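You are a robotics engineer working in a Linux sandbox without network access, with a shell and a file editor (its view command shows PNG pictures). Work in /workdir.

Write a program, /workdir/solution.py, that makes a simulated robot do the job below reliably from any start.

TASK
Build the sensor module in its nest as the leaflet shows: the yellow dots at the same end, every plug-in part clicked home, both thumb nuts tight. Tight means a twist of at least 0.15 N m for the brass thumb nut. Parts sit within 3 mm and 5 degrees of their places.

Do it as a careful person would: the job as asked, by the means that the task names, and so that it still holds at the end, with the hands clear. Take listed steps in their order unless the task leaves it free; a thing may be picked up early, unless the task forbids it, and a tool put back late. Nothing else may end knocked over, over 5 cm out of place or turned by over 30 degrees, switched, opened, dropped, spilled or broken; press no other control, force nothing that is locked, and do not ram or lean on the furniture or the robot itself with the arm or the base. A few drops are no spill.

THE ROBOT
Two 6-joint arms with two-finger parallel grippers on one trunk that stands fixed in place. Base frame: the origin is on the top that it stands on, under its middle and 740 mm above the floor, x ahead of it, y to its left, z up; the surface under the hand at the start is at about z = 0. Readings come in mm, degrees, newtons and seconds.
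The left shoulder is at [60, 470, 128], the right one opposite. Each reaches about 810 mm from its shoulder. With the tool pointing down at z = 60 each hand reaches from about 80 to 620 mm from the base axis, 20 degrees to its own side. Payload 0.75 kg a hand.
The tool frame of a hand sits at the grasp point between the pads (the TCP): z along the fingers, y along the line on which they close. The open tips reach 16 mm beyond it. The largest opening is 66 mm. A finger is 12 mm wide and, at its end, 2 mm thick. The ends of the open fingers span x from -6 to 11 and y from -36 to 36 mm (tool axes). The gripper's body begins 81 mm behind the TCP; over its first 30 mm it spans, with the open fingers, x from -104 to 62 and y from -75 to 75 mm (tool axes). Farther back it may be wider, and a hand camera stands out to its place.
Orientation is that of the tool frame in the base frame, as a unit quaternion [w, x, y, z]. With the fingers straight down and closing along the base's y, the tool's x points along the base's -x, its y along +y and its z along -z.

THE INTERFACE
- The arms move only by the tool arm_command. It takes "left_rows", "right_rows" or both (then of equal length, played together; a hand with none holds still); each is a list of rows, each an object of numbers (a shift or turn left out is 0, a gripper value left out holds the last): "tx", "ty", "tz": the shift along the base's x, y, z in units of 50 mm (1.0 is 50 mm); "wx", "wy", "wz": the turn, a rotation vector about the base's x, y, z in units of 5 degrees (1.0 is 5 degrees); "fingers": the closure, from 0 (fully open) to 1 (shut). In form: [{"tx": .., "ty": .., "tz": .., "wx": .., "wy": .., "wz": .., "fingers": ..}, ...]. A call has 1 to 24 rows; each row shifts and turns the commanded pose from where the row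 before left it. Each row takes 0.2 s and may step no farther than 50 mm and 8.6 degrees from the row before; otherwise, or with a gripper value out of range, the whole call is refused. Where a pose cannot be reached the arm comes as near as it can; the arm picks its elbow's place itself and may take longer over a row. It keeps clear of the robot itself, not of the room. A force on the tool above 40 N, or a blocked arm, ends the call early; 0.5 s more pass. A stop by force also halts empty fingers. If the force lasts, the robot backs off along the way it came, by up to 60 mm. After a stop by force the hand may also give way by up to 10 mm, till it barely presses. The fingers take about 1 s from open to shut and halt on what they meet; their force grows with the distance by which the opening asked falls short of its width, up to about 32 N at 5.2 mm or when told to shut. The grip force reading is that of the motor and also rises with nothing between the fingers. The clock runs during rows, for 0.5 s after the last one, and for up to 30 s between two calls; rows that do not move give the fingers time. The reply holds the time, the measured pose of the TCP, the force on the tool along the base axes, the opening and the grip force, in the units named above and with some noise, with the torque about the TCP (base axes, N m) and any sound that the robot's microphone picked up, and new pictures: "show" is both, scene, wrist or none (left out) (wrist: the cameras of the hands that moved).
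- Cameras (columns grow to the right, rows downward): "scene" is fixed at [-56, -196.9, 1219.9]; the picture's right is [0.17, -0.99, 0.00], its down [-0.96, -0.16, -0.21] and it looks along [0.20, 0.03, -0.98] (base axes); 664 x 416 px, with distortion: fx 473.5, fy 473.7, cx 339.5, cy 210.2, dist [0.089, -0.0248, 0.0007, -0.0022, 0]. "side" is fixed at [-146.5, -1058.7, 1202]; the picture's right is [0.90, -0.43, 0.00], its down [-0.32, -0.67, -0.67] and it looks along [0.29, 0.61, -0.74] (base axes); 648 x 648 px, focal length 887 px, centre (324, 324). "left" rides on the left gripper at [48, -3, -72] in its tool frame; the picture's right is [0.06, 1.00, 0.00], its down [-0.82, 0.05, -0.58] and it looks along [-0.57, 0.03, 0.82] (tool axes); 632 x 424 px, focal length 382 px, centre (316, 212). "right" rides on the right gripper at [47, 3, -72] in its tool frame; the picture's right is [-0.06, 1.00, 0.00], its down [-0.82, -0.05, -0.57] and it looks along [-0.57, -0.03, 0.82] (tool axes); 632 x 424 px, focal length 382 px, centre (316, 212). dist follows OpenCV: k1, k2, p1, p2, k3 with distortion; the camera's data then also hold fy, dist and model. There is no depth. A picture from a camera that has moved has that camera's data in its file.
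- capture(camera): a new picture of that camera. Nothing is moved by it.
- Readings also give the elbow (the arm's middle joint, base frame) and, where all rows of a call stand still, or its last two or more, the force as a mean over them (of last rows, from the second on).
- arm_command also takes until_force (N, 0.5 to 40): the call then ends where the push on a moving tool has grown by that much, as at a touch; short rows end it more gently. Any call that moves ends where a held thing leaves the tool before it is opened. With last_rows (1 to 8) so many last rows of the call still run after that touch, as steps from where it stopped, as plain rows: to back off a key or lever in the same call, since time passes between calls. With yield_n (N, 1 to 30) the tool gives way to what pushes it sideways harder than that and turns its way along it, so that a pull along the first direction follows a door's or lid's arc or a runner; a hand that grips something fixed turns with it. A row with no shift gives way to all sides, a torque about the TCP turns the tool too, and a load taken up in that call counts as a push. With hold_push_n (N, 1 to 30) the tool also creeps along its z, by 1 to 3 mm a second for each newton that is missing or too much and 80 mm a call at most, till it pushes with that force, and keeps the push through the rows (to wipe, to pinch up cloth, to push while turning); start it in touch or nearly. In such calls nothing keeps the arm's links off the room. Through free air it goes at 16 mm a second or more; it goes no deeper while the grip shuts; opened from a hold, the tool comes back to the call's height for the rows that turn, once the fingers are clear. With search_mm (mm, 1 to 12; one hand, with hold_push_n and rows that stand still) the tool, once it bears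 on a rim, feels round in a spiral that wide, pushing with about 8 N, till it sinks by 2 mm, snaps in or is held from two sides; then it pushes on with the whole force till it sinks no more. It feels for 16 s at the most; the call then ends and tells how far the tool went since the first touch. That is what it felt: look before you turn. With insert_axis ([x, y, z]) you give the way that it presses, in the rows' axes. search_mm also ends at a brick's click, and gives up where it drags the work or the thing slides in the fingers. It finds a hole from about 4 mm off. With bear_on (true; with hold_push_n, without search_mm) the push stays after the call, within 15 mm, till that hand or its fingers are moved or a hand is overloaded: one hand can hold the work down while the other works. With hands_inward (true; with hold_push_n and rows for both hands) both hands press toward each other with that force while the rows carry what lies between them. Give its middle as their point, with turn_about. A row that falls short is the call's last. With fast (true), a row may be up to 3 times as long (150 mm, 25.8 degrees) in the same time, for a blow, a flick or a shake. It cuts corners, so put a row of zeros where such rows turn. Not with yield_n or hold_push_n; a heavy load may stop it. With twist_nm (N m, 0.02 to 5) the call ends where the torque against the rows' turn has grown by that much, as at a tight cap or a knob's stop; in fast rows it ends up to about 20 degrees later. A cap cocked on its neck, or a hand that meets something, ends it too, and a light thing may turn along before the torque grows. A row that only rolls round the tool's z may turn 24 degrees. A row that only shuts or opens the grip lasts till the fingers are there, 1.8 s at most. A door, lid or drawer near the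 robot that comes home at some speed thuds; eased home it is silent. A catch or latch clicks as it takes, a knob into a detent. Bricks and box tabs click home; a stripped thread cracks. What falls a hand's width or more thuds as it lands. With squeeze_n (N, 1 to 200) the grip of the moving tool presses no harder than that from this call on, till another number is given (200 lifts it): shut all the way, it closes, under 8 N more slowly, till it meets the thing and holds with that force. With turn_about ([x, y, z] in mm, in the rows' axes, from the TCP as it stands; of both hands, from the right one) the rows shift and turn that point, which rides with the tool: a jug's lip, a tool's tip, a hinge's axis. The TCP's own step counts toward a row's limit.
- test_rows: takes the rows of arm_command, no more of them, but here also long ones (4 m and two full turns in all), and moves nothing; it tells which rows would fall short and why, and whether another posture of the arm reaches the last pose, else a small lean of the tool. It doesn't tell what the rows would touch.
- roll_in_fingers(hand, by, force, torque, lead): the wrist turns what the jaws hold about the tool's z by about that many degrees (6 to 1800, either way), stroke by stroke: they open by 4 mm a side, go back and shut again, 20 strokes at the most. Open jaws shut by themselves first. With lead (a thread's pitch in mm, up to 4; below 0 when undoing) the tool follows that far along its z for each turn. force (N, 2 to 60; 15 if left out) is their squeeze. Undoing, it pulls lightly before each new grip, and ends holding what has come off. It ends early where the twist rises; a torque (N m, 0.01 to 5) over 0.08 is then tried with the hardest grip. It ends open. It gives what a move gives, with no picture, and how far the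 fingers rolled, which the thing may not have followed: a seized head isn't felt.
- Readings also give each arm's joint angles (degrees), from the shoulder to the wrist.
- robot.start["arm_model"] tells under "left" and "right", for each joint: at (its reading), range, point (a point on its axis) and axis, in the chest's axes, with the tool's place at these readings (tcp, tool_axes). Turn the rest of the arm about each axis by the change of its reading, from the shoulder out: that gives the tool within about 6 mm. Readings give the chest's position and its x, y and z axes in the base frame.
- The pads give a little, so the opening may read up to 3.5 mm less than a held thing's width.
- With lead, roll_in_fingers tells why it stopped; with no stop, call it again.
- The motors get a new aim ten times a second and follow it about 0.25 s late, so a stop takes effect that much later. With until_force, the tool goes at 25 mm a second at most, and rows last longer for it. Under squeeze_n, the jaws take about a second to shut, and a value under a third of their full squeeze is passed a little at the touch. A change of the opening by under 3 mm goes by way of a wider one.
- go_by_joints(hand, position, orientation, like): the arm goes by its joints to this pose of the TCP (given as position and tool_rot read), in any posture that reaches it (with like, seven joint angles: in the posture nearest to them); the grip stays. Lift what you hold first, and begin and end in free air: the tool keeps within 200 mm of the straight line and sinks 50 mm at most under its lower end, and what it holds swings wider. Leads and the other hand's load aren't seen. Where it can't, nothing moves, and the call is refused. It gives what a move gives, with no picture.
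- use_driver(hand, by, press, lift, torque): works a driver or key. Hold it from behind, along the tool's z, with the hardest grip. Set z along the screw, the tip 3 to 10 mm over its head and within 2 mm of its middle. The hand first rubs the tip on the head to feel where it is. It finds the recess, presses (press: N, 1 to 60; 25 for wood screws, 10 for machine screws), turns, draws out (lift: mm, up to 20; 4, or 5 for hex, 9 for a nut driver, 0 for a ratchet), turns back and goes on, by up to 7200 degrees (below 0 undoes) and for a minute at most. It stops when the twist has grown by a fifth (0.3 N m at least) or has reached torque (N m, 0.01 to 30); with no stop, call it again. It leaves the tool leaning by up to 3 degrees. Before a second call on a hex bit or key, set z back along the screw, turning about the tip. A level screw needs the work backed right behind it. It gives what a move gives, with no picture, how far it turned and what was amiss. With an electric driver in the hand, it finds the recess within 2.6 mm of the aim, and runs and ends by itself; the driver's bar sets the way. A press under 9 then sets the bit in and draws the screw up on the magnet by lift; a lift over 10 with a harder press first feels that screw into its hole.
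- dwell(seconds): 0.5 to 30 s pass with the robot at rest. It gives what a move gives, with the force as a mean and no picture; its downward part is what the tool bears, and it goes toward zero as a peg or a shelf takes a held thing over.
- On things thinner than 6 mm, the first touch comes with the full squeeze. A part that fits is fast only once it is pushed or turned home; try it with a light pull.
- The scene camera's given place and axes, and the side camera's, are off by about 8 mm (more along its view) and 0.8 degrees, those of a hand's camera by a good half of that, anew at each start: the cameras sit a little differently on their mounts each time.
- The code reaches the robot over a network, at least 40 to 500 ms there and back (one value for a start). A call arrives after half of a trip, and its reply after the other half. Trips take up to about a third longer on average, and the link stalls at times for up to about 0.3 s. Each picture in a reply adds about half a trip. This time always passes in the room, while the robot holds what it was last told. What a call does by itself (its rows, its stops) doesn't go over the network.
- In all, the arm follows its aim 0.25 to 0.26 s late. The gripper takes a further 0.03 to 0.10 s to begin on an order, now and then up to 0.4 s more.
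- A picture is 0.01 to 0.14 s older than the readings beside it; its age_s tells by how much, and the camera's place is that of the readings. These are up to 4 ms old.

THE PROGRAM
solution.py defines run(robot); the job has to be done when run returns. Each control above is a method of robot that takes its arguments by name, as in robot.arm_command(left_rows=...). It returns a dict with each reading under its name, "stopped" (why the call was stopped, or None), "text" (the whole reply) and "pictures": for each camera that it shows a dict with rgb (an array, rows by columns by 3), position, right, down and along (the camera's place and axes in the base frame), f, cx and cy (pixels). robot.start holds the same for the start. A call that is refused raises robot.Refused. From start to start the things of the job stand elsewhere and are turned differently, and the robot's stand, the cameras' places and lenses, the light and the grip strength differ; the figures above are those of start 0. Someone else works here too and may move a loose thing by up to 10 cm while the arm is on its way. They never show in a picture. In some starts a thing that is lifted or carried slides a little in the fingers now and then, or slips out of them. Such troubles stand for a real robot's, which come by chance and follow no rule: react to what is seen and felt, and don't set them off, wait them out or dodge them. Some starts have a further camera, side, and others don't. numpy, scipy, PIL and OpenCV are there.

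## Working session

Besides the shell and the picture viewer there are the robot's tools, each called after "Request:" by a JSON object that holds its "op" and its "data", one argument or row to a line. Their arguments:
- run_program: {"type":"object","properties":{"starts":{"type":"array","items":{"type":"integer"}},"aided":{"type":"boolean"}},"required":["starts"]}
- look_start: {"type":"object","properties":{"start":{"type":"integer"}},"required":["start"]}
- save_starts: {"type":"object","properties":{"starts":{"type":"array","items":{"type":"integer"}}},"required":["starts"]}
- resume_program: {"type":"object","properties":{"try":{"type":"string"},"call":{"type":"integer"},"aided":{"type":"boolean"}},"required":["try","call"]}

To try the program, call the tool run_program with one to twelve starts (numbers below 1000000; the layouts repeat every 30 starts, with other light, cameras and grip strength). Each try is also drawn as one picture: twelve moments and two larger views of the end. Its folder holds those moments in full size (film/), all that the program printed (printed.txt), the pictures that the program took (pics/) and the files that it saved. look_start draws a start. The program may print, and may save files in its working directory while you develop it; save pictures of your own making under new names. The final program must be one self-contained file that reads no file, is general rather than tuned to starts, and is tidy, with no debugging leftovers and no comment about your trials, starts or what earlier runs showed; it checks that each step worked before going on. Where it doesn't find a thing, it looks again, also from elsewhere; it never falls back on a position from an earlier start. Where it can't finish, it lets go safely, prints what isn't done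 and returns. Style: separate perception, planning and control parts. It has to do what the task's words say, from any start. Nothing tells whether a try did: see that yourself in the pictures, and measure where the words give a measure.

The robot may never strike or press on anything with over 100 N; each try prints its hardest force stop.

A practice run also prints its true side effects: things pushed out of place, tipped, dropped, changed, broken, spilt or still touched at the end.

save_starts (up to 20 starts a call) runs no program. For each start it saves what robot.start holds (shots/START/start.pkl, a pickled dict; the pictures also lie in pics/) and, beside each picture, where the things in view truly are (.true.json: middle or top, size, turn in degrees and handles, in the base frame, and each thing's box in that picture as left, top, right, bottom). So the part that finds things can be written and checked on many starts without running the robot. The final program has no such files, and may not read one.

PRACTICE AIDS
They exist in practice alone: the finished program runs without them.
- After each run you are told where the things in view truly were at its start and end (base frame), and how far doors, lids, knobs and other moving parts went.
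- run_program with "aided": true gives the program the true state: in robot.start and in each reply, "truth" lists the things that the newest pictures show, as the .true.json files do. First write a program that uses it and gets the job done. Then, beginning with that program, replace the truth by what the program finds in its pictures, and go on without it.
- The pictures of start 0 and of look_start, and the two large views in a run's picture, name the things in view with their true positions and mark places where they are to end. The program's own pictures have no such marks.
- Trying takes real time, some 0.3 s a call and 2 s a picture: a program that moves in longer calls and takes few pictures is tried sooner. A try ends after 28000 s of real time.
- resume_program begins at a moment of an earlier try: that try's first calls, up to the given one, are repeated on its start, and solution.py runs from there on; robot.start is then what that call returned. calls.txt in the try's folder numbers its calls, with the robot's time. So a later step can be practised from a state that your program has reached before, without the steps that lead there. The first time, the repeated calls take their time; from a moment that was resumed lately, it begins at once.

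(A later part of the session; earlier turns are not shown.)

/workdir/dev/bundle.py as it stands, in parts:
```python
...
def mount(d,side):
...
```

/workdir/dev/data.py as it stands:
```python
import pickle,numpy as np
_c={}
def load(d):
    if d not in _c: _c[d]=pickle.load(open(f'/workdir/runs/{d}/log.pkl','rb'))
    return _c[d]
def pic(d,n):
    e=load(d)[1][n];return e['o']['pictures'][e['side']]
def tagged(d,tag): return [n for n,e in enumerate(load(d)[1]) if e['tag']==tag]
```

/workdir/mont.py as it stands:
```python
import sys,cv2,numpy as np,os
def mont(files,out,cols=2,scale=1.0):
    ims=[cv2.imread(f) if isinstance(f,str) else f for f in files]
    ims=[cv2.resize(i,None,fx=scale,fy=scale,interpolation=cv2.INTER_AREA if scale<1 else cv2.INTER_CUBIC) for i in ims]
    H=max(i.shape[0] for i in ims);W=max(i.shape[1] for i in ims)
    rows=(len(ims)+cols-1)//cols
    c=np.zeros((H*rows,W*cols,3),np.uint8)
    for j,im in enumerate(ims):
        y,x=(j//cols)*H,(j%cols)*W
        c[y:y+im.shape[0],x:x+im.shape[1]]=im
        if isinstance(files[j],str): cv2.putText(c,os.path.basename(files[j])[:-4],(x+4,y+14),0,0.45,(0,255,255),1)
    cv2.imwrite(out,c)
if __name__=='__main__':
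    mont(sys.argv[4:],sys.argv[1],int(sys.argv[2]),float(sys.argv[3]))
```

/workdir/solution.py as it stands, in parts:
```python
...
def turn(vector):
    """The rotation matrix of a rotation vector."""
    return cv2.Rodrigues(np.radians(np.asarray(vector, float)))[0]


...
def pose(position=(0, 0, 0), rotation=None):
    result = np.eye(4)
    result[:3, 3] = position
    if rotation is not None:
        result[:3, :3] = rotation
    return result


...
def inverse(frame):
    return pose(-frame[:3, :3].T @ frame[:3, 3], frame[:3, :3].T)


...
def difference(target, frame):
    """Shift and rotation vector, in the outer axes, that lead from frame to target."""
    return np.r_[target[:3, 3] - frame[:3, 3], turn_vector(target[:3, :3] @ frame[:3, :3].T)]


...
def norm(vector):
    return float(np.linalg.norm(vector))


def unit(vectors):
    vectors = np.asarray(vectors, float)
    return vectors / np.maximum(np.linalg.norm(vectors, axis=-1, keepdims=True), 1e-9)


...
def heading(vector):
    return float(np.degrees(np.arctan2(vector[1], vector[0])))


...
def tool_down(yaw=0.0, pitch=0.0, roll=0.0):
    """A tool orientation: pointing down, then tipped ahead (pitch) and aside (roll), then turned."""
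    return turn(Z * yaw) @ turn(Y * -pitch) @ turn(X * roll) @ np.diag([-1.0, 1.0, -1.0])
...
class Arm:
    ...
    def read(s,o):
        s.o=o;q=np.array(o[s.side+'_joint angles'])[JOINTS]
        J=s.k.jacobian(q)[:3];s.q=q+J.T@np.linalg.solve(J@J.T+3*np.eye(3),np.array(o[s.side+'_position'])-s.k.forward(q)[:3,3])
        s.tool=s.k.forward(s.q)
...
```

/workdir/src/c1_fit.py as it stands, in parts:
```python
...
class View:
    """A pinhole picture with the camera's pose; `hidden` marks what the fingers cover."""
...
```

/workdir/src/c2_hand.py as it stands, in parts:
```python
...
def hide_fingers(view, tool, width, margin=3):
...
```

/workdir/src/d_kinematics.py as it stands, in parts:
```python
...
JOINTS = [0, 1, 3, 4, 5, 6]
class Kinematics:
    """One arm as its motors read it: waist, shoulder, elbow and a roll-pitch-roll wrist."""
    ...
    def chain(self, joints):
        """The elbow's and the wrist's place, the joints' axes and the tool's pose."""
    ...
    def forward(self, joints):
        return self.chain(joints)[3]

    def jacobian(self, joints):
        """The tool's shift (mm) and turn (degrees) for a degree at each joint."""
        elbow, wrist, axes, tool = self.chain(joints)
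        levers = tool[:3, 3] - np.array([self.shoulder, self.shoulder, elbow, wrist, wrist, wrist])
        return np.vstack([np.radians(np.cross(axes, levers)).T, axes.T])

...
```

```bash
cd /workdir; cat >> src/d_kinematics.py <<'E'

    def weight(self, joints):
        """The torque (N m) that the links' weight puts on each joint."""
        elbow, wrist, axes, tool = self.chain(joints)
        pivots = np.array([self.shoulder, self.shoulder, elbow, wrist, wrist, wrist])
        links = ((0.3 * self.shoulder + 0.7 * elbow, 7.7, 2), ((elbow + wrist) / 2, 7.2, 4),
                 (wrist + tool[:3, :3] @ [-5, 0, 75], 7.4, 6))
        torques = np.zeros(6)
        for centre, load, count in links:
            levers = (centre - pivots[:count]) / 1000
            torques[:count] += load * (axes[:count, 1] * levers[:, 0] - axes[:count, 0] * levers[:, 1])
        return torques
E
cat > src/e1_arm.py <<'E'
# =============================================================================
# Control: one arm
# =============================================================================

class Setback(Exception):
    """A step didn't work; it may be tried again."""


OPEN = 66.0
ROW_KEYS, ROW_UNITS = ("tx", "ty", "tz", "wx", "wy", "wz"), np.array([50.0, 50, 50, 5, 5, 5])


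def rotation_of(quaternion):
    return Rotation.from_quat(np.roll(quaternion, -1)).as_matrix()


class Arm:
    """Moves an arm by its true joint angles, making up for its sag and its joints' friction."""

    SAG = np.array([0, -0.16, -0.095, -0.8, -0.8, 0])
    SAG_BASE = np.array([0, -0.27, 0, 0, 0, 0])
    FRICTION = np.array([0.15, 0.3, 0.35, 0.13, 0.18, 0.15])
    FRICTION_UNDER_LOAD = np.array([0, 0.11, 0, 0, 0, 0])
    STIFFNESS = np.array([0.75, 4.6, 4.0, 0.18, 0.65, 0.18])

    def __init__(self, robot, side):
        self.robot, self.side = robot, side
        self.kinematics = Kinematics(robot.start, side)
        self.offsets, self.bias = np.zeros(6), np.zeros(6)
        self.command = None
        self.take(robot.start)
        self.given_mount = self.mount = inverse(self.read_pose()) @ camera_frame(self.reply["pictures"][side])

    def take(self, reply):
        """Keeps a reply's readings; the tool's place is read more finely than the joints are."""
        self.reply, self.width = reply, reply[self.side + "_width"]
        joints = np.array(reply[self.side + "_joint angles"])[JOINTS]
        levers = self.kinematics.jacobian(joints)[:3]
        miss = reply[self.side + "_position"] - self.kinematics.forward(joints)[:3, 3]
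        self.reading = joints + levers.T @ np.linalg.solve(levers @ levers.T + 3 * np.eye(3), miss)

    def read_pose(self):
        return pose(self.reply[self.side + "_position"], rotation_of(self.reply[self.side + "_tool_rot"]))

    @property
    def joints(self):
        return self.reading + self.offsets

    @property
    def tool(self):
        return self.kinematics.forward(self.joints)

    def solve(self, tool):
        joints = self.kinematics.solve(tool, slack=2.0)
        if joints is None:
            raise Setback(f"the {self.side} arm can't reach {tool[:3, 3].round()}")
        return joints

    def shot(self):
        """The newest picture of the hand's camera."""
        if self.side not in (self.reply.get("pictures") or {}):
            self.take(self.robot.capture(camera=self.side))
        return Shot(self, self.reply["pictures"][self.side], self.reading, self.width)

    def anchor(self):
        """Gives the arm a commanded pose that is known here; the hand must be in free air."""
        command = self.aim(self.joints, 0)
        target = self.kinematics.forward(command)
        orientation = np.roll(Rotation.from_matrix(target[:3, :3]).as_quat(), 1)
        self.take(self.robot.go_by_joints(hand=self.side, position=target[:3, 3].tolist(),
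                                          orientation=orientation.tolist(), like=self.reply[self.side + "_joint angles"]))
        self.command, self.bias = command, np.zeros(6)

    def aim(self, joints, ways, force=None):
        """The command that brings the joints there, moving the given ways and exerting a force."""
        weight = self.kinematics.weight(joints)
        command = joints - self.offsets + self.bias + self.SAG_BASE + self.SAG * weight
        if force is not None:
            torques = np.degrees(self.kinematics.jacobian(joints)[:3].T @ force) / 1000
            command = command + torques / self.STIFFNESS
        return command + ways * (self.FRICTION + self.FRICTION_UNDER_LOAD * np.abs(weight))

    def rows_to(self, commands, stride):
        rows, last = [], self.command
        for command in commands:
            for count in itertools.count(1):
                frames = [self.kinematics.forward(joints) for joints in np.linspace(last, command, count + 1)]
                steps = [difference(after, before) for before, after in zip(frames, frames[1:])]
                if all(norm(step[:3]) <= stride and norm(step[3:]) <= 8.4 for step in steps):
                    break
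            rows += [dict(zip(ROW_KEYS, (step / ROW_UNITS).tolist())) for step in steps]
            last = command
        return rows

    def play(self, rows, look=False, **options):
        """Plays rows; returns all that the robot said meanwhile."""
        text = ""
        for first in range(0, len(rows), 24):
            show = "wrist" if look and first + 24 >= len(rows) else "none"
            self.take(self.robot.arm_command(**{self.side + "_rows": rows[first:first + 24]}, show=show, **options))
            text += self.reply["text"]
            if self.reply["stopped"] or "out of reach" in self.reply["text"]:
                self.command = None
                raise Setback(f"the {self.side} arm stopped: {self.reply['stopped'] or 'out of reach'}")
        return text

    def send(self, commands, opening=None, stride=48.0, rest=0, **options):
        rows = self.rows_to(commands, stride) + [{"tx": 0.0}] * rest
        if opening is not None:
            rows[0] = {**rows[0], "fingers": 1 - opening / OPEN}
        self.command = commands[-1]
        return self.play(rows, **options)

    def travel(self, path, **options):
        """Follows a path of joint angles."""
        self.bias = np.zeros(6)
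        ways = np.sign(np.diff([self.joints, *path], axis=0))
        return self.send([self.aim(joints, way) for joints, way in zip(path, ways)], **options)

    def step(self, target, **options):
        """A short, exact move: joints that are there already get their command midway in their friction."""
        joints = self.solve(target)
        ways = np.sign(joints - self.joints) * (np.abs(joints - self.joints) > 0.03)
        middle = (self.joints + joints) / 2
        text = self.send([self.aim(middle, ways), self.aim(joints, ways)], **options)
        self.bias += 0.5 * np.abs(ways) * (joints - self.joints).clip(-0.5, 0.5)
        return text

    def grip(self, opening, **options):
        return self.play([{"fingers": 1 - opening / OPEN}], **options)
E
cat >> src/c2_hand.py <<'E'


def camera_frame(picture):
    axes = np.array([picture["right"], picture["down"], picture["along"]]).T
    return pose(picture["position"], Rotation.from_matrix(axes).as_matrix())


class Shot:
    """A hand camera's picture with the readings that go with it."""

    def __init__(self, arm, picture, reading, width):
        self.arm, self.picture, self.reading, self.width = arm, picture, reading, width

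    @property
    def tool(self):
        return self.arm.kinematics.forward(self.reading + self.arm.offsets)

    def view_from(self, frame):
        return View(self.picture["rgb"], frame, self.picture["f"], (self.picture["cx"], self.picture["cy"]))

    def view(self):
        """The picture as seen from where the camera is now believed to have been."""
        view = self.view_from(self.tool @ self.arm.mount)
        hide_fingers(view, self.tool, self.width)
        return view
E
cat > dev/exp_sweep.py <<'E'
import pickle
def polar(arm,radius,bearing,height,pitch,spin=0):
    s=np.sign(arm.kinematics.shoulder[1]);R=tool_down(s*bearing+spin,pitch)
    eye=arm.kinematics.shoulder*[1,1,0]+turn(Z*s*bearing)[:,0]*radius+Z*height
    return pose(eye-R@arm.mount[:3,3],R)
def lookat(arm,target,dist,yaw,pitch,roll=0):
    R=tool_down(yaw,pitch,roll);a=unit(arm.mount[:3,2]+np.array([.1,0,.07]))
    return pose(np.array(target)-R@(arm.mount[:3,3]+a*dist),R)
def run(robot):
    arms=[Arm(robot,s) for s in('left','right')];log=[]
    red=[t for t in robot.start['truth'] if t['name']=='red sensor card']
    for A in arms:
        A.anchor();A.travel([A.solve(polar(A,210,25,400,-15))])
    for A in arms:
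        s=np.sign(A.kinematics.shoulder[1])
        for b in (45,15,-15,-40,-65,-90):
            A.travel([A.solve(polar(A,200,b,410,-17))],look=True,rest=1);log.append(dict(side=A.side,tag='sweep',o=A.reply,q=A.reading,qc=A.command))
        if red:
            nest=np.array(red[0]['centre'])*[1,1,0]+[20,-250,10]
            for t,d,y,p,r in ((40,300,-60,-20,0),(60,230,-150,0,-15),(60,230,10,0,25),(20,260,-80,25,0)):
                q=A.kinematics.solve(lookat(A,nest+[0,s*t,0],d,s*y,p,s*r))
                if q is None: print('noik',A.side,t,y);continue
                A.travel([q],look=True,rest=1);log.append(dict(side=A.side,tag='nest',o=A.reply,q=A.reading,qc=A.command))
        A.travel([A.solve(polar(A,220,-50,400,-15)),A.solve(polar(A,210,25,400,-15))])
    pickle.dump((robot.start,log),open('log.pkl','wb'))
E
cat src/[a-e]*.py dev/exp_sweep.py > solution.py; cd dev; python - <<'E'
from lib import *
exec(open('exp_sweep.py').read())
class R: start=load('010_start7')[0]
A=Arm(R,'left')
for a in ((210,25,400,-15),(200,45,410,-17),(200,-90,410,-17),(220,-50,400,-15)): T=polar(A,*a);print(T[:3,3],A.kinematics.solve(T))
for nest in ([260,100,10],[260,0,10],[260,-110,10]):
  for t,d,y,p,r in ((40,300,-60,-20,0),(60,230,-150,0,-15),(60,230,10,0,25),(20,260,-80,25,0)):
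    T=lookat(A,np.array(nest)+[0,t,0],d,y,p,r);print(T[:3,3],A.kinematics.solve(T))
E
```

```text
[273.76 572.78 318.15] [-25.56 -11.41  86.48  -0.17 119.93  -0.62]
[216.62 630.59 327.25] None
[ 62.81 245.7  327.25] None
[221.03 282.46 318.15] [ 49.46  -9.53  84.57  -0.16 119.95  -0.6 ]
[242.23 155.24 222.95] [ 59.94  14.37  74.32  -0.02 111.31  -0.06]
[326.92 165.45 137.73] [ 50.03  20.6   80.38  -2.57  93.8  -99.8 ]
[210.68  90.28 126.32] [ 70.34  28.77  71.78  -4.19 104.1   80.21]
[230.42 251.1  120.94] [ 41.07 -23.74 138.28  21.11  47.51 -50.82]
[242.23  55.24 222.95] None
[326.92  65.45 137.73] [ 56.91  39.4   48.94  -0.83 106.64 -93.22]
[210.68  -9.72 126.32] None
[230.42 151.1  120.94] [ 56.55  -8.8  124.81  14.63  41.76 -32.48]
[242.23 -54.76 222.95] None
[326.92 -44.55 137.73] None
[ 210.68 -119.72  126.32] None
[230.42  41.1  120.94] [ 65.75   8.23 104.18   8.68  43.59 -19.27]
```

```bash
cd /workdir; python - <<'E'
s=open('dev/exp_sweep.py').read()
s=s.replace('polar(A,210,25,400,-15)','polar(A,210,25,380,-10)').replace('polar(A,200,b,410,-17)','polar(A,185,b,390,-14)').replace('polar(A,220,-50,400,-15)','polar(A,220,-50,380,-10)')
a=s.index('            for t,d,y,p,r in');b=s.index('                A.travel([q],look')
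s=s[:a]+'''            for d,spin,lean,side in ((300,0,-20,0),(220,-90,0,0),(220,90,0,25),(250,0,25,-15)):
                t=nest+[0,s*60,0];h=heading(t-A.kinematics.shoulder);q=None
                for more in range(0,50,5):
                    R=tool_down(h,lean+more,s*side)@turn(Z*spin);a=unit(A.mount[:3,2]+np.array([.1,0,.07]))
                    T=pose(t-R@(A.mount[:3,3]+a*d),R);q=A.kinematics.solve(T)
                    if q is not None: break
                if q is None or T[2,3]<90: print('noik',A.side,d,spin,T[2,3]);continue
'''+s[b:]
open('dev/exp_sweep.py','w').write(s)
E
cat src/[a-e]*.py dev/exp_sweep.py > solution.py; cd dev; python - <<'E'
from lib import *
exec(open('exp_sweep.py').read())
class R: start=load('010_start7')[0]
A=Arm(R,'left')
for a in ((210,25,380,-10),(185,45,390,-14),(220,-50,380,-10)): T=polar(A,*a);print(T[:3,3],A.kinematics.solve(T))
E
```

```text
[280.14 575.75 300.83] [-25.58 -13.88  91.55  -0.11 112.33  -0.61]
[209.05 623.03 308.64] [-45.61 -16.81  93.3   -0.17 117.51  -0.67]
[225.55 277.07 300.83] [ 49.44 -12.02  89.75  -0.1  112.27  -0.59]
```

Request:
{"op": "run_program", "data": {
  "starts": [0,1,2,3,4,6,8,9,10,11],
  "aided": true
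}}

```text
start 0: the program ran to its end; ended at 71 s after 26 calls; force stops 0; side effects: none; picture: runs/012_start0/film.png
truly, at the start (base frame, mm): circuit board middle [89.0, -280.0, 5.0], turned -172.0 degrees; clear cover middle [415.0, -524.0, 28.0], turned -89.0 degrees; spacer middle [430.0, 93.0, 7.0], turned 147.0 degrees; spacer middle [168.0, 64.0, 7.0], turned -165.0 degrees; spacer middle [284.0, 397.0, 7.0], turned 35.0 degrees; spacer middle [475.0, 244.0, 7.0], turned -13.0 degrees; terminal plug middle [244.0, 280.0, 15.0], turned 59.0 degrees; blade fuse middle [381.0, -90.0, 5.0], turned 113.0 degrees; blade fuse middle [146.0, -94.0, 5.0], turned 145.0 degrees; relay middle [164.0, -147.0, 16.0], turned -65.0 degrees; red sensor card middle [237.0, 159.0, 25.0], turned -92.0 degrees; blue sensor card middle [301.0, 308.0, 25.0], turned -92.0 degrees; yellow sensor card middle [239.0, 259.0, 25.0], turned -92.0 degrees; terminal plug middle [62.0, 175.0, 12.0], turned -12.0 degrees; brass thumb nut middle [387.0, 301.0, 16.0], turned 164.0 degrees; brass thumb nut middle [352.0, 180.0, 16.0], turned -28.0 degrees
truly, at the end (base frame, mm): circuit board middle [89.0, -280.0, 5.0], turned -172.0 degrees; clear cover middle [415.0, -524.0, 28.0], turned -89.0 degrees; spacer middle [430.0, 93.0, 7.0], turned 147.0 degrees; spacer middle [168.0, 64.0, 7.0], turned -165.0 degrees; spacer middle [284.0, 397.0, 7.0], turned 35.0 degrees; spacer middle [475.0, 244.0, 7.0], turned -13.0 degrees; terminal plug middle [244.0, 280.0, 15.0], turned 59.0 degrees; blade fuse middle [381.0, -90.0, 5.0], turned 113.0 degrees; blade fuse middle [146.0, -94.0, 5.0], turned 145.0 degrees; relay middle [164.0, -147.0, 16.0], turned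 -65.0 degrees; red sensor card middle [237.0, 159.0, 25.0], turned -92.0 degrees; blue sensor card middle [301.0, 308.0, 25.0], turned -92.0 degrees; yellow sensor card middle [239.0, 259.0, 25.0], turned -92.0 degrees; terminal plug middle [62.0, 175.0, 12.0], turned -12.0 degrees; brass thumb nut middle [387.0, 301.0, 16.0], turned 164.0 degrees; brass thumb nut middle [352.0, 180.0, 16.0], turned -28.0 degrees

start 1: the program ran to its end; ended at 61 s after 25 calls; force stops 0; side effects: none; picture: runs/012_start1/film.png
truly, at the start (base frame, mm): circuit board middle [22.0, -265.0, 5.0], turned -149.0 degrees; clear cover middle [330.0, -477.0, 28.0], turned -88.0 degrees; spacer middle [533.0, 148.0, 7.0], turned 42.0 degrees; spacer middle [368.0, -157.0, 7.0], turned 98.0 degrees; spacer middle [72.0, 197.0, 7.0], turned -34.0 degrees; spacer middle [302.0, -200.0, 7.0], turned -21.0 degrees; terminal plug middle [332.0, 172.0, 20.0], turned 94.0 degrees; blade fuse middle [222.0, 344.0, 5.0], turned 78.0 degrees; blade fuse middle [359.0, 14.0, 5.0], turned 161.0 degrees; relay middle [335.0, 277.0, 24.0], turned -129.0 degrees; red sensor card middle [190.0, 105.0, 25.0], turned -90.0 degrees; blue sensor card middle [250.0, 255.0, 25.0], turned -90.0 degrees; yellow sensor card middle [190.0, 205.0, 25.0], turned -90.0 degrees; terminal plug middle [346.0, 138.0, 20.0], turned 50.0 degrees; brass thumb nut middle [462.0, 82.0, 8.0], turned 147.0 degrees; brass thumb nut middle [368.0, -69.0, 8.0], turned 111.0 degrees
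truly, at the end (base frame, mm): circuit board middle [22.0, -265.0, 5.0], turned -149.0 degrees; clear cover middle [330.0, -477.0, 28.0], turned -88.0 degrees; spacer middle [533.0, 148.0, 7.0], turned 42.0 degrees; spacer middle [368.0, -157.0, 7.0], turned 98.0 degrees; spacer middle [72.0, 197.0, 7.0], turned -34.0 degrees; spacer middle [302.0, -200.0, 7.0], turned -21.0 degrees; terminal plug middle [332.0, 172.0, 20.0], turned 94.0 degrees; blade fuse middle [222.0, 344.0, 5.0], turned 78.0 degrees; blade fuse middle [359.0, 14.0, 5.0], turned 161.0 degrees; relay middle [335.0, 277.0, 24.0], turned -129.0 degrees; red sensor card middle [190.0, 105.0, 25.0], turned -90.0 degrees; blue sensor card middle [250.0, 255.0, 25.0], turned -90.0 degrees; yellow sensor card middle [190.0, 205.0, 25.0], turned -90.0 degrees; terminal plug middle [346.0, 138.0, 20.0], turned 50.0 degrees; brass thumb nut middle [462.0, 82.0, 8.0], turned 147.0 degrees; brass thumb nut middle [368.0, -69.0, 8.0], turned 111.0 degrees
noik right 250 0 -5.703417805147209

start 2: the program ran to its end; ended at 61 s after 26 calls; force stops 0; side effects: none; picture: runs/012_start2/film.png
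truly, at the start (base frame, mm): circuit board middle [47.0, -293.0, 5.0], turned 24.0 degrees; clear cover middle [374.0, -397.0, 28.0], turned -93.0 degrees; spacer middle [71.0, 68.0, 7.0], turned 140.0 degrees; spacer middle [239.0, 208.0, 16.0], turned 0.0 degrees; spacer middle [231.0, 113.0, 6.0], turned 3.0 degrees; spacer middle [166.0, 231.0, 7.0], turned 40.0 degrees; terminal plug middle [367.0, 289.0, 20.0], turned 148.0 degrees; blade fuse middle [331.0, 408.0, 5.0], turned -10.0 degrees; blade fuse middle [365.0, -1.0, 5.0], turned 73.0 degrees; relay middle [181.0, 383.0, 16.0], turned 19.0 degrees; red sensor card middle [240.0, 155.0, 25.0], turned -90.0 degrees; blue sensor card middle [300.0, 305.0, 25.0], turned -90.0 degrees; yellow sensor card middle [240.0, 255.0, 25.0], turned -90.0 degrees; terminal plug middle [355.0, 224.0, 20.0], turned -169.0 degrees; brass thumb nut middle [482.0, 275.0, 8.0], turned 168.0 degrees; brass thumb nut middle [394.0, 234.0, 16.0], turned 113.0 degrees
truly, at the end (base frame, mm): circuit board middle [47.0, -293.0, 5.0], turned 24.0 degrees; clear cover middle [374.0, -397.0, 28.0], turned -93.0 degrees; spacer middle [71.0, 68.0, 7.0], turned 140.0 degrees; spacer middle [239.0, 208.0, 16.0], turned 0.0 degrees; spacer middle [231.0, 113.0, 6.0], turned 3.0 degrees; spacer middle [166.0, 231.0, 7.0], turned 40.0 degrees; terminal plug middle [367.0, 289.0, 20.0], turned 148.0 degrees; blade fuse middle [331.0, 408.0, 5.0], turned -10.0 degrees; blade fuse middle [365.0, -1.0, 5.0], turned 73.0 degrees; relay middle [181.0, 383.0, 16.0], turned 19.0 degrees; red sensor card middle [240.0, 155.0, 25.0], turned -90.0 degrees; blue sensor card middle [300.0, 305.0, 25.0], turned -90.0 degrees; yellow sensor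 card middle [240.0, 255.0, 25.0], turned -90.0 degrees; terminal plug middle [355.0, 224.0, 20.0], turned -169.0 degrees; brass thumb nut middle [482.0, 275.0, 8.0], turned 168.0 degrees; brass thumb nut middle [394.0, 234.0, 16.0], turned 113.0 degrees

start 3: the program ran to its end; ended at 62 s after 26 calls; force stops 0; side effects: none; picture: runs/012_start3/film.png
truly, at the start (base frame, mm): circuit board middle [8.0, -250.0, 5.0], turned 92.0 degrees; clear cover middle [340.0, -293.0, 28.0], turned 96.0 degrees; spacer middle [313.0, 140.0, 7.0], turned 76.0 degrees; spacer middle [371.0, 453.0, 7.0], turned 19.0 degrees; spacer middle [418.0, 104.0, 7.0], turned 147.0 degrees; spacer middle [307.0, -38.0, 7.0], turned -153.0 degrees; terminal plug middle [301.0, 304.0, 20.0], turned -9.0 degrees; blade fuse middle [210.0, 186.0, 13.0], turned 104.0 degrees; blade fuse middle [373.0, -72.0, 5.0], turned 137.0 degrees; relay middle [197.0, 282.0, 24.0], turned -32.0 degrees; red sensor card middle [169.0, 224.0, 25.0], turned -95.0 degrees; blue sensor card middle [243.0, 368.0, 25.0], turned -95.0 degrees; yellow sensor card middle [179.0, 323.0, 25.0], turned -95.0 degrees; terminal plug middle [284.0, 150.0, 7.0], turned 102.0 degrees; brass thumb nut middle [486.0, 298.0, 8.0], turned 171.0 degrees; brass thumb nut middle [362.0, 91.0, 8.0], turned 135.0 degrees
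truly, at the end (base frame, mm): circuit board middle [8.0, -250.0, 5.0], turned 92.0 degrees; clear cover middle [340.0, -293.0, 28.0], turned 96.0 degrees; spacer middle [313.0, 140.0, 7.0], turned 76.0 degrees; spacer middle [371.0, 453.0, 7.0], turned 19.0 degrees; spacer middle [418.0, 104.0, 7.0], turned 147.0 degrees; spacer middle [307.0, -38.0, 7.0], turned -153.0 degrees; terminal plug middle [301.0, 304.0, 20.0], turned -9.0 degrees; blade fuse middle [210.0, 186.0, 13.0], turned 104.0 degrees; blade fuse middle [373.0, -72.0, 5.0], turned 137.0 degrees; relay middle [197.0, 282.0, 24.0], turned -32.0 degrees; red sensor card middle [169.0, 224.0, 25.0], turned -95.0 degrees; blue sensor card middle [243.0, 368.0, 25.0], turned -95.0 degrees; yellow sensor card middle [179.0, 323.0, 25.0], turned -95.0 degrees; terminal plug middle [284.0, 150.0, 7.0], turned 102.0 degrees; brass thumb nut middle [486.0, 298.0, 8.0], turned 171.0 degrees; brass thumb nut middle [362.0, 91.0, 8.0], turned 135.0 degrees

start 4: the program ran to its end; ended at 62 s after 26 calls; force stops 0; side effects: none; picture: runs/012_start4/film.png
truly, at the start (base frame, mm): circuit board middle [44.0, -223.0, 7.0], turned 26.0 degrees; clear cover middle [473.0, -395.0, 28.0], turned 0.0 degrees; spacer middle [334.0, -41.0, 7.0], turned -155.0 degrees; spacer middle [292.0, 520.0, 7.0], turned 117.0 degrees; spacer middle [182.0, -21.0, 7.0], turned -134.0 degrees; spacer middle [110.0, 50.0, 7.0], turned 40.0 degrees; terminal plug middle [131.0, 330.0, 12.0], turned 131.0 degrees; blade fuse middle [355.0, 390.0, 13.0], turned 108.0 degrees; blade fuse middle [394.0, 132.0, 5.0], turned 42.0 degrees; relay middle [515.0, 471.0, 16.0], turned 93.0 degrees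; red sensor card middle [240.0, 255.0, 25.0], turned -90.0 degrees; blue sensor card middle [300.0, 405.0, 25.0], turned -90.0 degrees; yellow sensor card middle [240.0, 355.0, 25.0], turned -90.0 degrees; terminal plug middle [161.0, 237.0, 12.0], turned -7.0 degrees; brass thumb nut middle [409.0, 363.0, 16.0], turned 61.0 degrees; brass thumb nut middle [331.0, 326.0, 16.0], turned -68.0 degrees
truly, at the end (base frame, mm): circuit board middle [44.0, -223.0, 7.0], turned 26.0 degrees; clear cover middle [473.0, -395.0, 28.0], turned 0.0 degrees; spacer middle [334.0, -41.0, 7.0], turned -155.0 degrees; spacer middle [292.0, 520.0, 7.0], turned 117.0 degrees; spacer middle [182.0, -21.0, 7.0], turned -134.0 degrees; spacer middle [110.0, 50.0, 7.0], turned 40.0 degrees; terminal plug middle [131.0, 330.0, 12.0], turned 131.0 degrees; blade fuse middle [355.0, 390.0, 13.0], turned 108.0 degrees; blade fuse middle [394.0, 132.0, 5.0], turned 42.0 degrees; relay middle [515.0, 471.0, 16.0], turned 93.0 degrees; red sensor card middle [240.0, 255.0, 25.0], turned -90.0 degrees; blue sensor card middle [300.0, 405.0, 25.0], turned -90.0 degrees; yellow sensor card middle [240.0, 355.0, 25.0], turned -90.0 degrees; terminal plug middle [161.0, 237.0, 12.0], turned -7.0 degrees; brass thumb nut middle [409.0, 363.0, 16.0], turned 61.0 degrees; brass thumb nut middle [331.0, 326.0, 16.0], turned -68.0 degrees

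start 6: the program ran to its end; ended at 62 s after 26 calls; force stops 0; side effects: none; picture: runs/012_start6/film.png
truly, at the start (base frame, mm): circuit board middle [104.0, -301.0, 5.0], turned -156.0 degrees; clear cover middle [411.0, -203.0, 28.0], turned -108.0 degrees; spacer middle [409.0, 191.0, 7.0], turned -46.0 degrees; spacer middle [373.0, 76.0, 7.0], turned 65.0 degrees; spacer middle [458.0, 74.0, 7.0], turned 149.0 degrees; spacer middle [418.0, 56.0, 7.0], turned 69.0 degrees; terminal plug middle [93.0, 338.0, 12.0], turned -88.0 degrees; blade fuse middle [470.0, 209.0, 5.0], turned 78.0 degrees; blade fuse middle [384.0, -15.0, 5.0], turned 131.0 degrees; relay middle [193.0, 506.0, 16.0], turned 83.0 degrees; red sensor card middle [240.0, 255.0, 25.0], turned -90.0 degrees; blue sensor card middle [300.0, 405.0, 25.0], turned -90.0 degrees; yellow sensor card middle [240.0, 355.0, 25.0], turned -90.0 degrees; terminal plug middle [91.0, 251.0, 12.0], turned -177.0 degrees; brass thumb nut middle [353.0, 439.0, 16.0], turned 157.0 degrees; brass thumb nut middle [387.0, 317.0, 16.0], turned 81.0 degrees
truly, at the end (base frame, mm): circuit board middle [104.0, -301.0, 5.0], turned -156.0 degrees; clear cover middle [411.0, -203.0, 28.0], turned -108.0 degrees; spacer middle [409.0, 191.0, 7.0], turned -46.0 degrees; spacer middle [373.0, 76.0, 7.0], turned 65.0 degrees; spacer middle [458.0, 74.0, 7.0], turned 149.0 degrees; spacer middle [418.0, 56.0, 7.0], turned 69.0 degrees; terminal plug middle [93.0, 338.0, 12.0], turned -88.0 degrees; blade fuse middle [470.0, 209.0, 5.0], turned 78.0 degrees; blade fuse middle [384.0, -15.0, 5.0], turned 131.0 degrees; relay middle [193.0, 506.0, 16.0], turned 83.0 degrees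; red sensor card middle [240.0, 255.0, 25.0], turned -90.0 degrees; blue sensor card middle [300.0, 405.0, 25.0], turned -90.0 degrees; yellow sensor card middle [240.0, 355.0, 25.0], turned -90.0 degrees; terminal plug middle [91.0, 251.0, 12.0], turned -177.0 degrees; brass thumb nut middle [353.0, 439.0, 16.0], turned 157.0 degrees; brass thumb nut middle [387.0, 317.0, 16.0], turned 81.0 degrees

start 8: the program ran to its end; ended at 61 s after 26 calls; force stops 0; side effects: none; picture: runs/012_start8/film.png
truly, at the start (base frame, mm): circuit board middle [62.0, -316.0, 5.0], turned -166.0 degrees; clear cover middle [359.0, -305.0, 28.0], turned -94.0 degrees; spacer middle [264.0, 438.0, 15.0], turned 158.0 degrees; spacer middle [16.0, 267.0, 7.0], turned 52.0 degrees; spacer middle [120.0, 88.0, 7.0], turned -14.0 degrees; spacer middle [351.0, 161.0, 7.0], turned -129.0 degrees; terminal plug middle [229.0, 322.0, 20.0], turned -167.0 degrees; blade fuse middle [509.0, 359.0, 5.0], turned -106.0 degrees; blade fuse middle [377.0, 101.0, 5.0], turned 95.0 degrees; relay middle [564.0, 229.0, 16.0], turned 165.0 degrees; red sensor card middle [240.0, 255.0, 25.0], turned -90.0 degrees; blue sensor card middle [300.0, 405.0, 25.0], turned -90.0 degrees; yellow sensor card middle [240.0, 355.0, 25.0], turned -90.0 degrees; terminal plug middle [326.0, 291.0, 20.0], turned -32.0 degrees; brass thumb nut middle [270.0, 501.0, 8.0], turned -119.0 degrees; brass thumb nut middle [472.0, 255.0, 8.0], turned 8.0 degrees
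truly, at the end (base frame, mm): circuit board middle [62.0, -316.0, 5.0], turned -166.0 degrees; clear cover middle [359.0, -305.0, 28.0], turned -94.0 degrees; spacer middle [264.0, 438.0, 15.0], turned 158.0 degrees; spacer middle [16.0, 267.0, 7.0], turned 52.0 degrees; spacer middle [120.0, 88.0, 7.0], turned -14.0 degrees; spacer middle [351.0, 161.0, 7.0], turned -129.0 degrees; terminal plug middle [229.0, 322.0, 20.0], turned -167.0 degrees; blade fuse middle [509.0, 359.0, 5.0], turned -106.0 degrees; blade fuse middle [377.0, 101.0, 5.0], turned 95.0 degrees; relay middle [564.0, 229.0, 16.0], turned 165.0 degrees; red sensor card middle [240.0, 255.0, 25.0], turned -90.0 degrees; blue sensor card middle [300.0, 405.0, 25.0], turned -90.0 degrees; yellow sensor card middle [240.0, 355.0, 25.0], turned -90.0 degrees; terminal plug middle [326.0, 291.0, 20.0], turned -32.0 degrees; brass thumb nut middle [270.0, 501.0, 8.0], turned -119.0 degrees; brass thumb nut middle [472.0, 255.0, 8.0], turned 8.0 degrees

start 9: the program ran to its end; ended at 61 s after 26 calls; force stops 0; side effects: none; picture: runs/012_start9/film.png
truly, at the start (base frame, mm): circuit board middle [108.0, -274.0, 5.0], turned -111.0 degrees; clear cover middle [380.0, -162.0, 28.0], turned 88.0 degrees; spacer middle [248.0, 477.0, 7.0], turned -2.0 degrees; spacer middle [440.0, 287.0, 7.0], turned -132.0 degrees; spacer middle [439.0, -28.0, 7.0], turned 42.0 degrees; spacer middle [369.0, 76.0, 7.0], turned 153.0 degrees; terminal plug middle [292.0, 360.0, 21.0], turned -88.0 degrees; blade fuse middle [524.0, 368.0, 5.0], turned 164.0 degrees; blade fuse middle [139.0, 125.0, 5.0], turned -116.0 degrees; relay middle [396.0, 420.0, 24.0], turned 56.0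 degrees; red sensor card middle [236.0, 258.0, 25.0], turned -88.0 degrees; blue sensor card middle [290.0, 410.0, 25.0], turned -88.0 degrees; yellow sensor card middle [232.0, 358.0, 25.0], turned -88.0 degrees; terminal plug middle [409.0, 196.0, 12.0], turned 63.0 degrees; brass thumb nut middle [502.0, 313.0, 8.0], turned -148.0 degrees; brass thumb nut middle [415.0, 156.0, 8.0], turned 87.0 degrees
truly, at the end (base frame, mm): circuit board middle [108.0, -274.0, 5.0], turned -111.0 degrees; clear cover middle [380.0, -162.0, 28.0], turned 88.0 degrees; spacer middle [248.0, 477.0, 7.0], turned -2.0 degrees; spacer middle [440.0, 287.0, 7.0], turned -132.0 degrees; spacer middle [439.0, -28.0, 7.0], turned 42.0 degrees; spacer middle [369.0, 76.0, 7.0], turned 153.0 degrees; terminal plug middle [292.0, 360.0, 21.0], turned -88.0 degrees; blade fuse middle [524.0, 368.0, 5.0], turned 164.0 degrees; blade fuse middle [139.0, 125.0, 5.0], turned -116.0 degrees; relay middle [396.0, 420.0, 24.0], turned 56.0 degrees; red sensor card middle [236.0, 258.0, 25.0], turned -88.0 degrees; blue sensor card middle [290.0, 410.0, 25.0], turned -88.0 degrees; yellow sensor card middle [232.0, 358.0, 25.0], turned -88.0 degrees; terminal plug middle [409.0, 196.0, 12.0], turned 63.0 degrees; brass thumb nut middle [502.0, 313.0, 8.0], turned -148.0 degrees; brass thumb nut middle [415.0, 156.0, 8.0], turned 87.0 degrees

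start 10: the program ran to its end; ended at 70 s after 26 calls; force stops 0; side effects: none; picture: runs/012_start10/film.png
truly, at the start (base frame, mm): circuit board middle [72.0, -217.0, 5.0], turned -86.0 degrees; clear cover middle [399.0, -423.0, 28.0], turned 103.0 degrees; spacer middle [440.0, 113.0, 7.0], turned -26.0 degrees; spacer middle [174.0, -39.0, 7.0], turned 167.0 degrees; spacer middle [447.0, -22.0, 7.0], turned -104.0 degrees; spacer middle [351.0, 85.0, 7.0], turned -178.0 degrees; terminal plug middle [320.0, 240.0, 20.0], turned 2.0 degrees; blade fuse middle [484.0, 357.0, 5.0], turned 155.0 degrees; blade fuse middle [369.0, -179.0, 5.0], turned -112.0 degrees; relay middle [98.0, 22.0, 16.0], turned 117.0 degrees; red sensor card middle [240.0, 155.0, 25.0], turned -90.0 degrees; blue sensor card middle [300.0, 305.0, 25.0], turned -90.0 degrees; yellow sensor card middle [240.0, 255.0, 25.0], turned -90.0 degrees; terminal plug middle [383.0, 180.0, 20.0], turned 35.0 degrees; brass thumb nut middle [524.0, 216.0, 8.0], turned -144.0 degrees; brass thumb nut middle [438.0, 63.0, 8.0], turned -44.0 degrees
truly, at the end (base frame, mm): circuit board middle [72.0, -217.0, 5.0], turned -86.0 degrees; clear cover middle [399.0, -423.0, 28.0], turned 103.0 degrees; spacer middle [440.0, 113.0, 7.0], turned -26.0 degrees; spacer middle [174.0, -39.0, 7.0], turned 167.0 degrees; spacer middle [447.0, -22.0, 7.0], turned -104.0 degrees; spacer middle [351.0, 85.0, 7.0], turned -178.0 degrees; terminal plug middle [320.0, 240.0, 20.0], turned 2.0 degrees; blade fuse middle [484.0, 357.0, 5.0], turned 155.0 degrees; blade fuse middle [369.0, -179.0, 5.0], turned -112.0 degrees; relay middle [98.0, 22.0, 16.0], turned 117.0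 degrees; red sensor card middle [240.0, 155.0, 25.0], turned -90.0 degrees; blue sensor card middle [300.0, 305.0, 25.0], turned -90.0 degrees; yellow sensor card middle [240.0, 255.0, 25.0], turned -90.0 degrees; terminal plug middle [383.0, 180.0, 20.0], turned 35.0 degrees; brass thumb nut middle [524.0, 216.0, 8.0], turned -144.0 degrees; brass thumb nut middle [438.0, 63.0, 8.0], turned -44.0 degrees

start 11: the program ran to its end; ended at 77 s after 26 calls; force stops 0; side effects: none; picture: runs/012_start11/film.png
truly, at the start (base frame, mm): circuit board middle [194.0, -275.0, 5.0], turned -6.0 degrees; clear cover middle [379.0, -332.0, 28.0], turned -107.0 degrees; spacer middle [418.0, 314.0, 7.0], turned -112.0 degrees; spacer middle [343.0, 283.0, 15.0], turned -59.0 degrees; spacer middle [3.0, 262.0, 7.0], turned 36.0 degrees; spacer middle [365.0, 7.0, 7.0], turned 162.0 degrees; terminal plug middle [284.0, 305.0, 20.0], turned -114.0 degrees; blade fuse middle [92.0, 75.0, 5.0], turned 91.0 degrees; blade fuse middle [92.0, 211.0, 5.0], turned -162.0 degrees; relay middle [410.0, 132.0, 16.0], turned -148.0 degrees; red sensor card middle [190.0, 205.0, 25.0], turned -90.0 degrees; blue sensor card middle [250.0, 355.0, 25.0], turned -90.0 degrees; yellow sensor card middle [190.0, 305.0, 25.0], turned -90.0 degrees; terminal plug middle [220.0, 142.0, 7.0], turned 63.0 degrees; brass thumb nut middle [446.0, 358.0, 8.0], turned 116.0 degrees; brass thumb nut middle [421.0, 206.0, 8.0], turned 35.0 degrees
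truly, at the end (base frame, mm): circuit board middle [194.0, -275.0, 5.0], turned -6.0 degrees; clear cover middle [379.0, -332.0, 28.0], turned -107.0 degrees; spacer middle [418.0, 314.0, 7.0], turned -112.0 degrees; spacer middle [343.0, 283.0, 15.0], turned -59.0 degrees; spacer middle [3.0, 262.0, 7.0], turned 36.0 degrees; spacer middle [365.0, 7.0, 7.0], turned 162.0 degrees; terminal plug middle [284.0, 305.0, 20.0], turned -114.0 degrees; blade fuse middle [92.0, 75.0, 5.0], turned 91.0 degrees; blade fuse middle [92.0, 211.0, 5.0], turned -162.0 degrees; relay middle [410.0, 132.0, 16.0], turned -148.0 degrees; red sensor card middle [190.0, 205.0, 25.0], turned -90.0 degrees; blue sensor card middle [250.0, 355.0, 25.0], turned -90.0 degrees; yellow sensor card middle [190.0, 305.0, 25.0], turned -90.0 degrees; terminal plug middle [220.0, 142.0, 7.0], turned 63.0 degrees; brass thumb nut middle [446.0, 358.0, 8.0], turned 116.0 degrees; brass thumb nut middle [421.0, 206.0, 8.0], turned 35.0 degrees
```

```bash
cd /workdir/dev
cat > sw.py <<'E'
from lib import *
SW=[f'012_start{i}' for i in (0,1,2,3,4,6,8,9,10,11)]
class Fake:
    def __init__(s,st): s.start=st
def sweep(d):
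    st,log=pickle.load(open(f'/workdir/runs/{d}/log.pkl','rb'));arms={s:Arm(Fake(st),s) for s in ('left','right')};shots={'sweep':[],'nest':[]};T=list(st['truth'])
    for e in log:
        s=e['side'];shots[e['tag']].append(Shot(arms[s],e['o']['pictures'][s],e['q'],e['o'][s+'_width']))
        T+=[t for t in e['o']['truth'] if not any(o['name']==t['name'] and o['centre']==t['centre'] for o in T)]
    return arms,shots,T
KIND={'circuit board':'board','clear cover':'cover','spacer':'spacer','terminal plug':'plug','blade fuse':'fuse','relay':'relay','brass thumb nut':'nut','red sensor card':'red card','blue sensor card':'blue card','yellow sensor card':'yellow card'}
E
python - <<'E'
from sw import *
a,s,T=sweep(SW[6])
mont([np.ascontiguousarray(x.picture['rgb'][::-1,::-1,::-1]) for x in s['sweep']],'../pics/a.png',3,.8)
E
```

```text
(no output)
```

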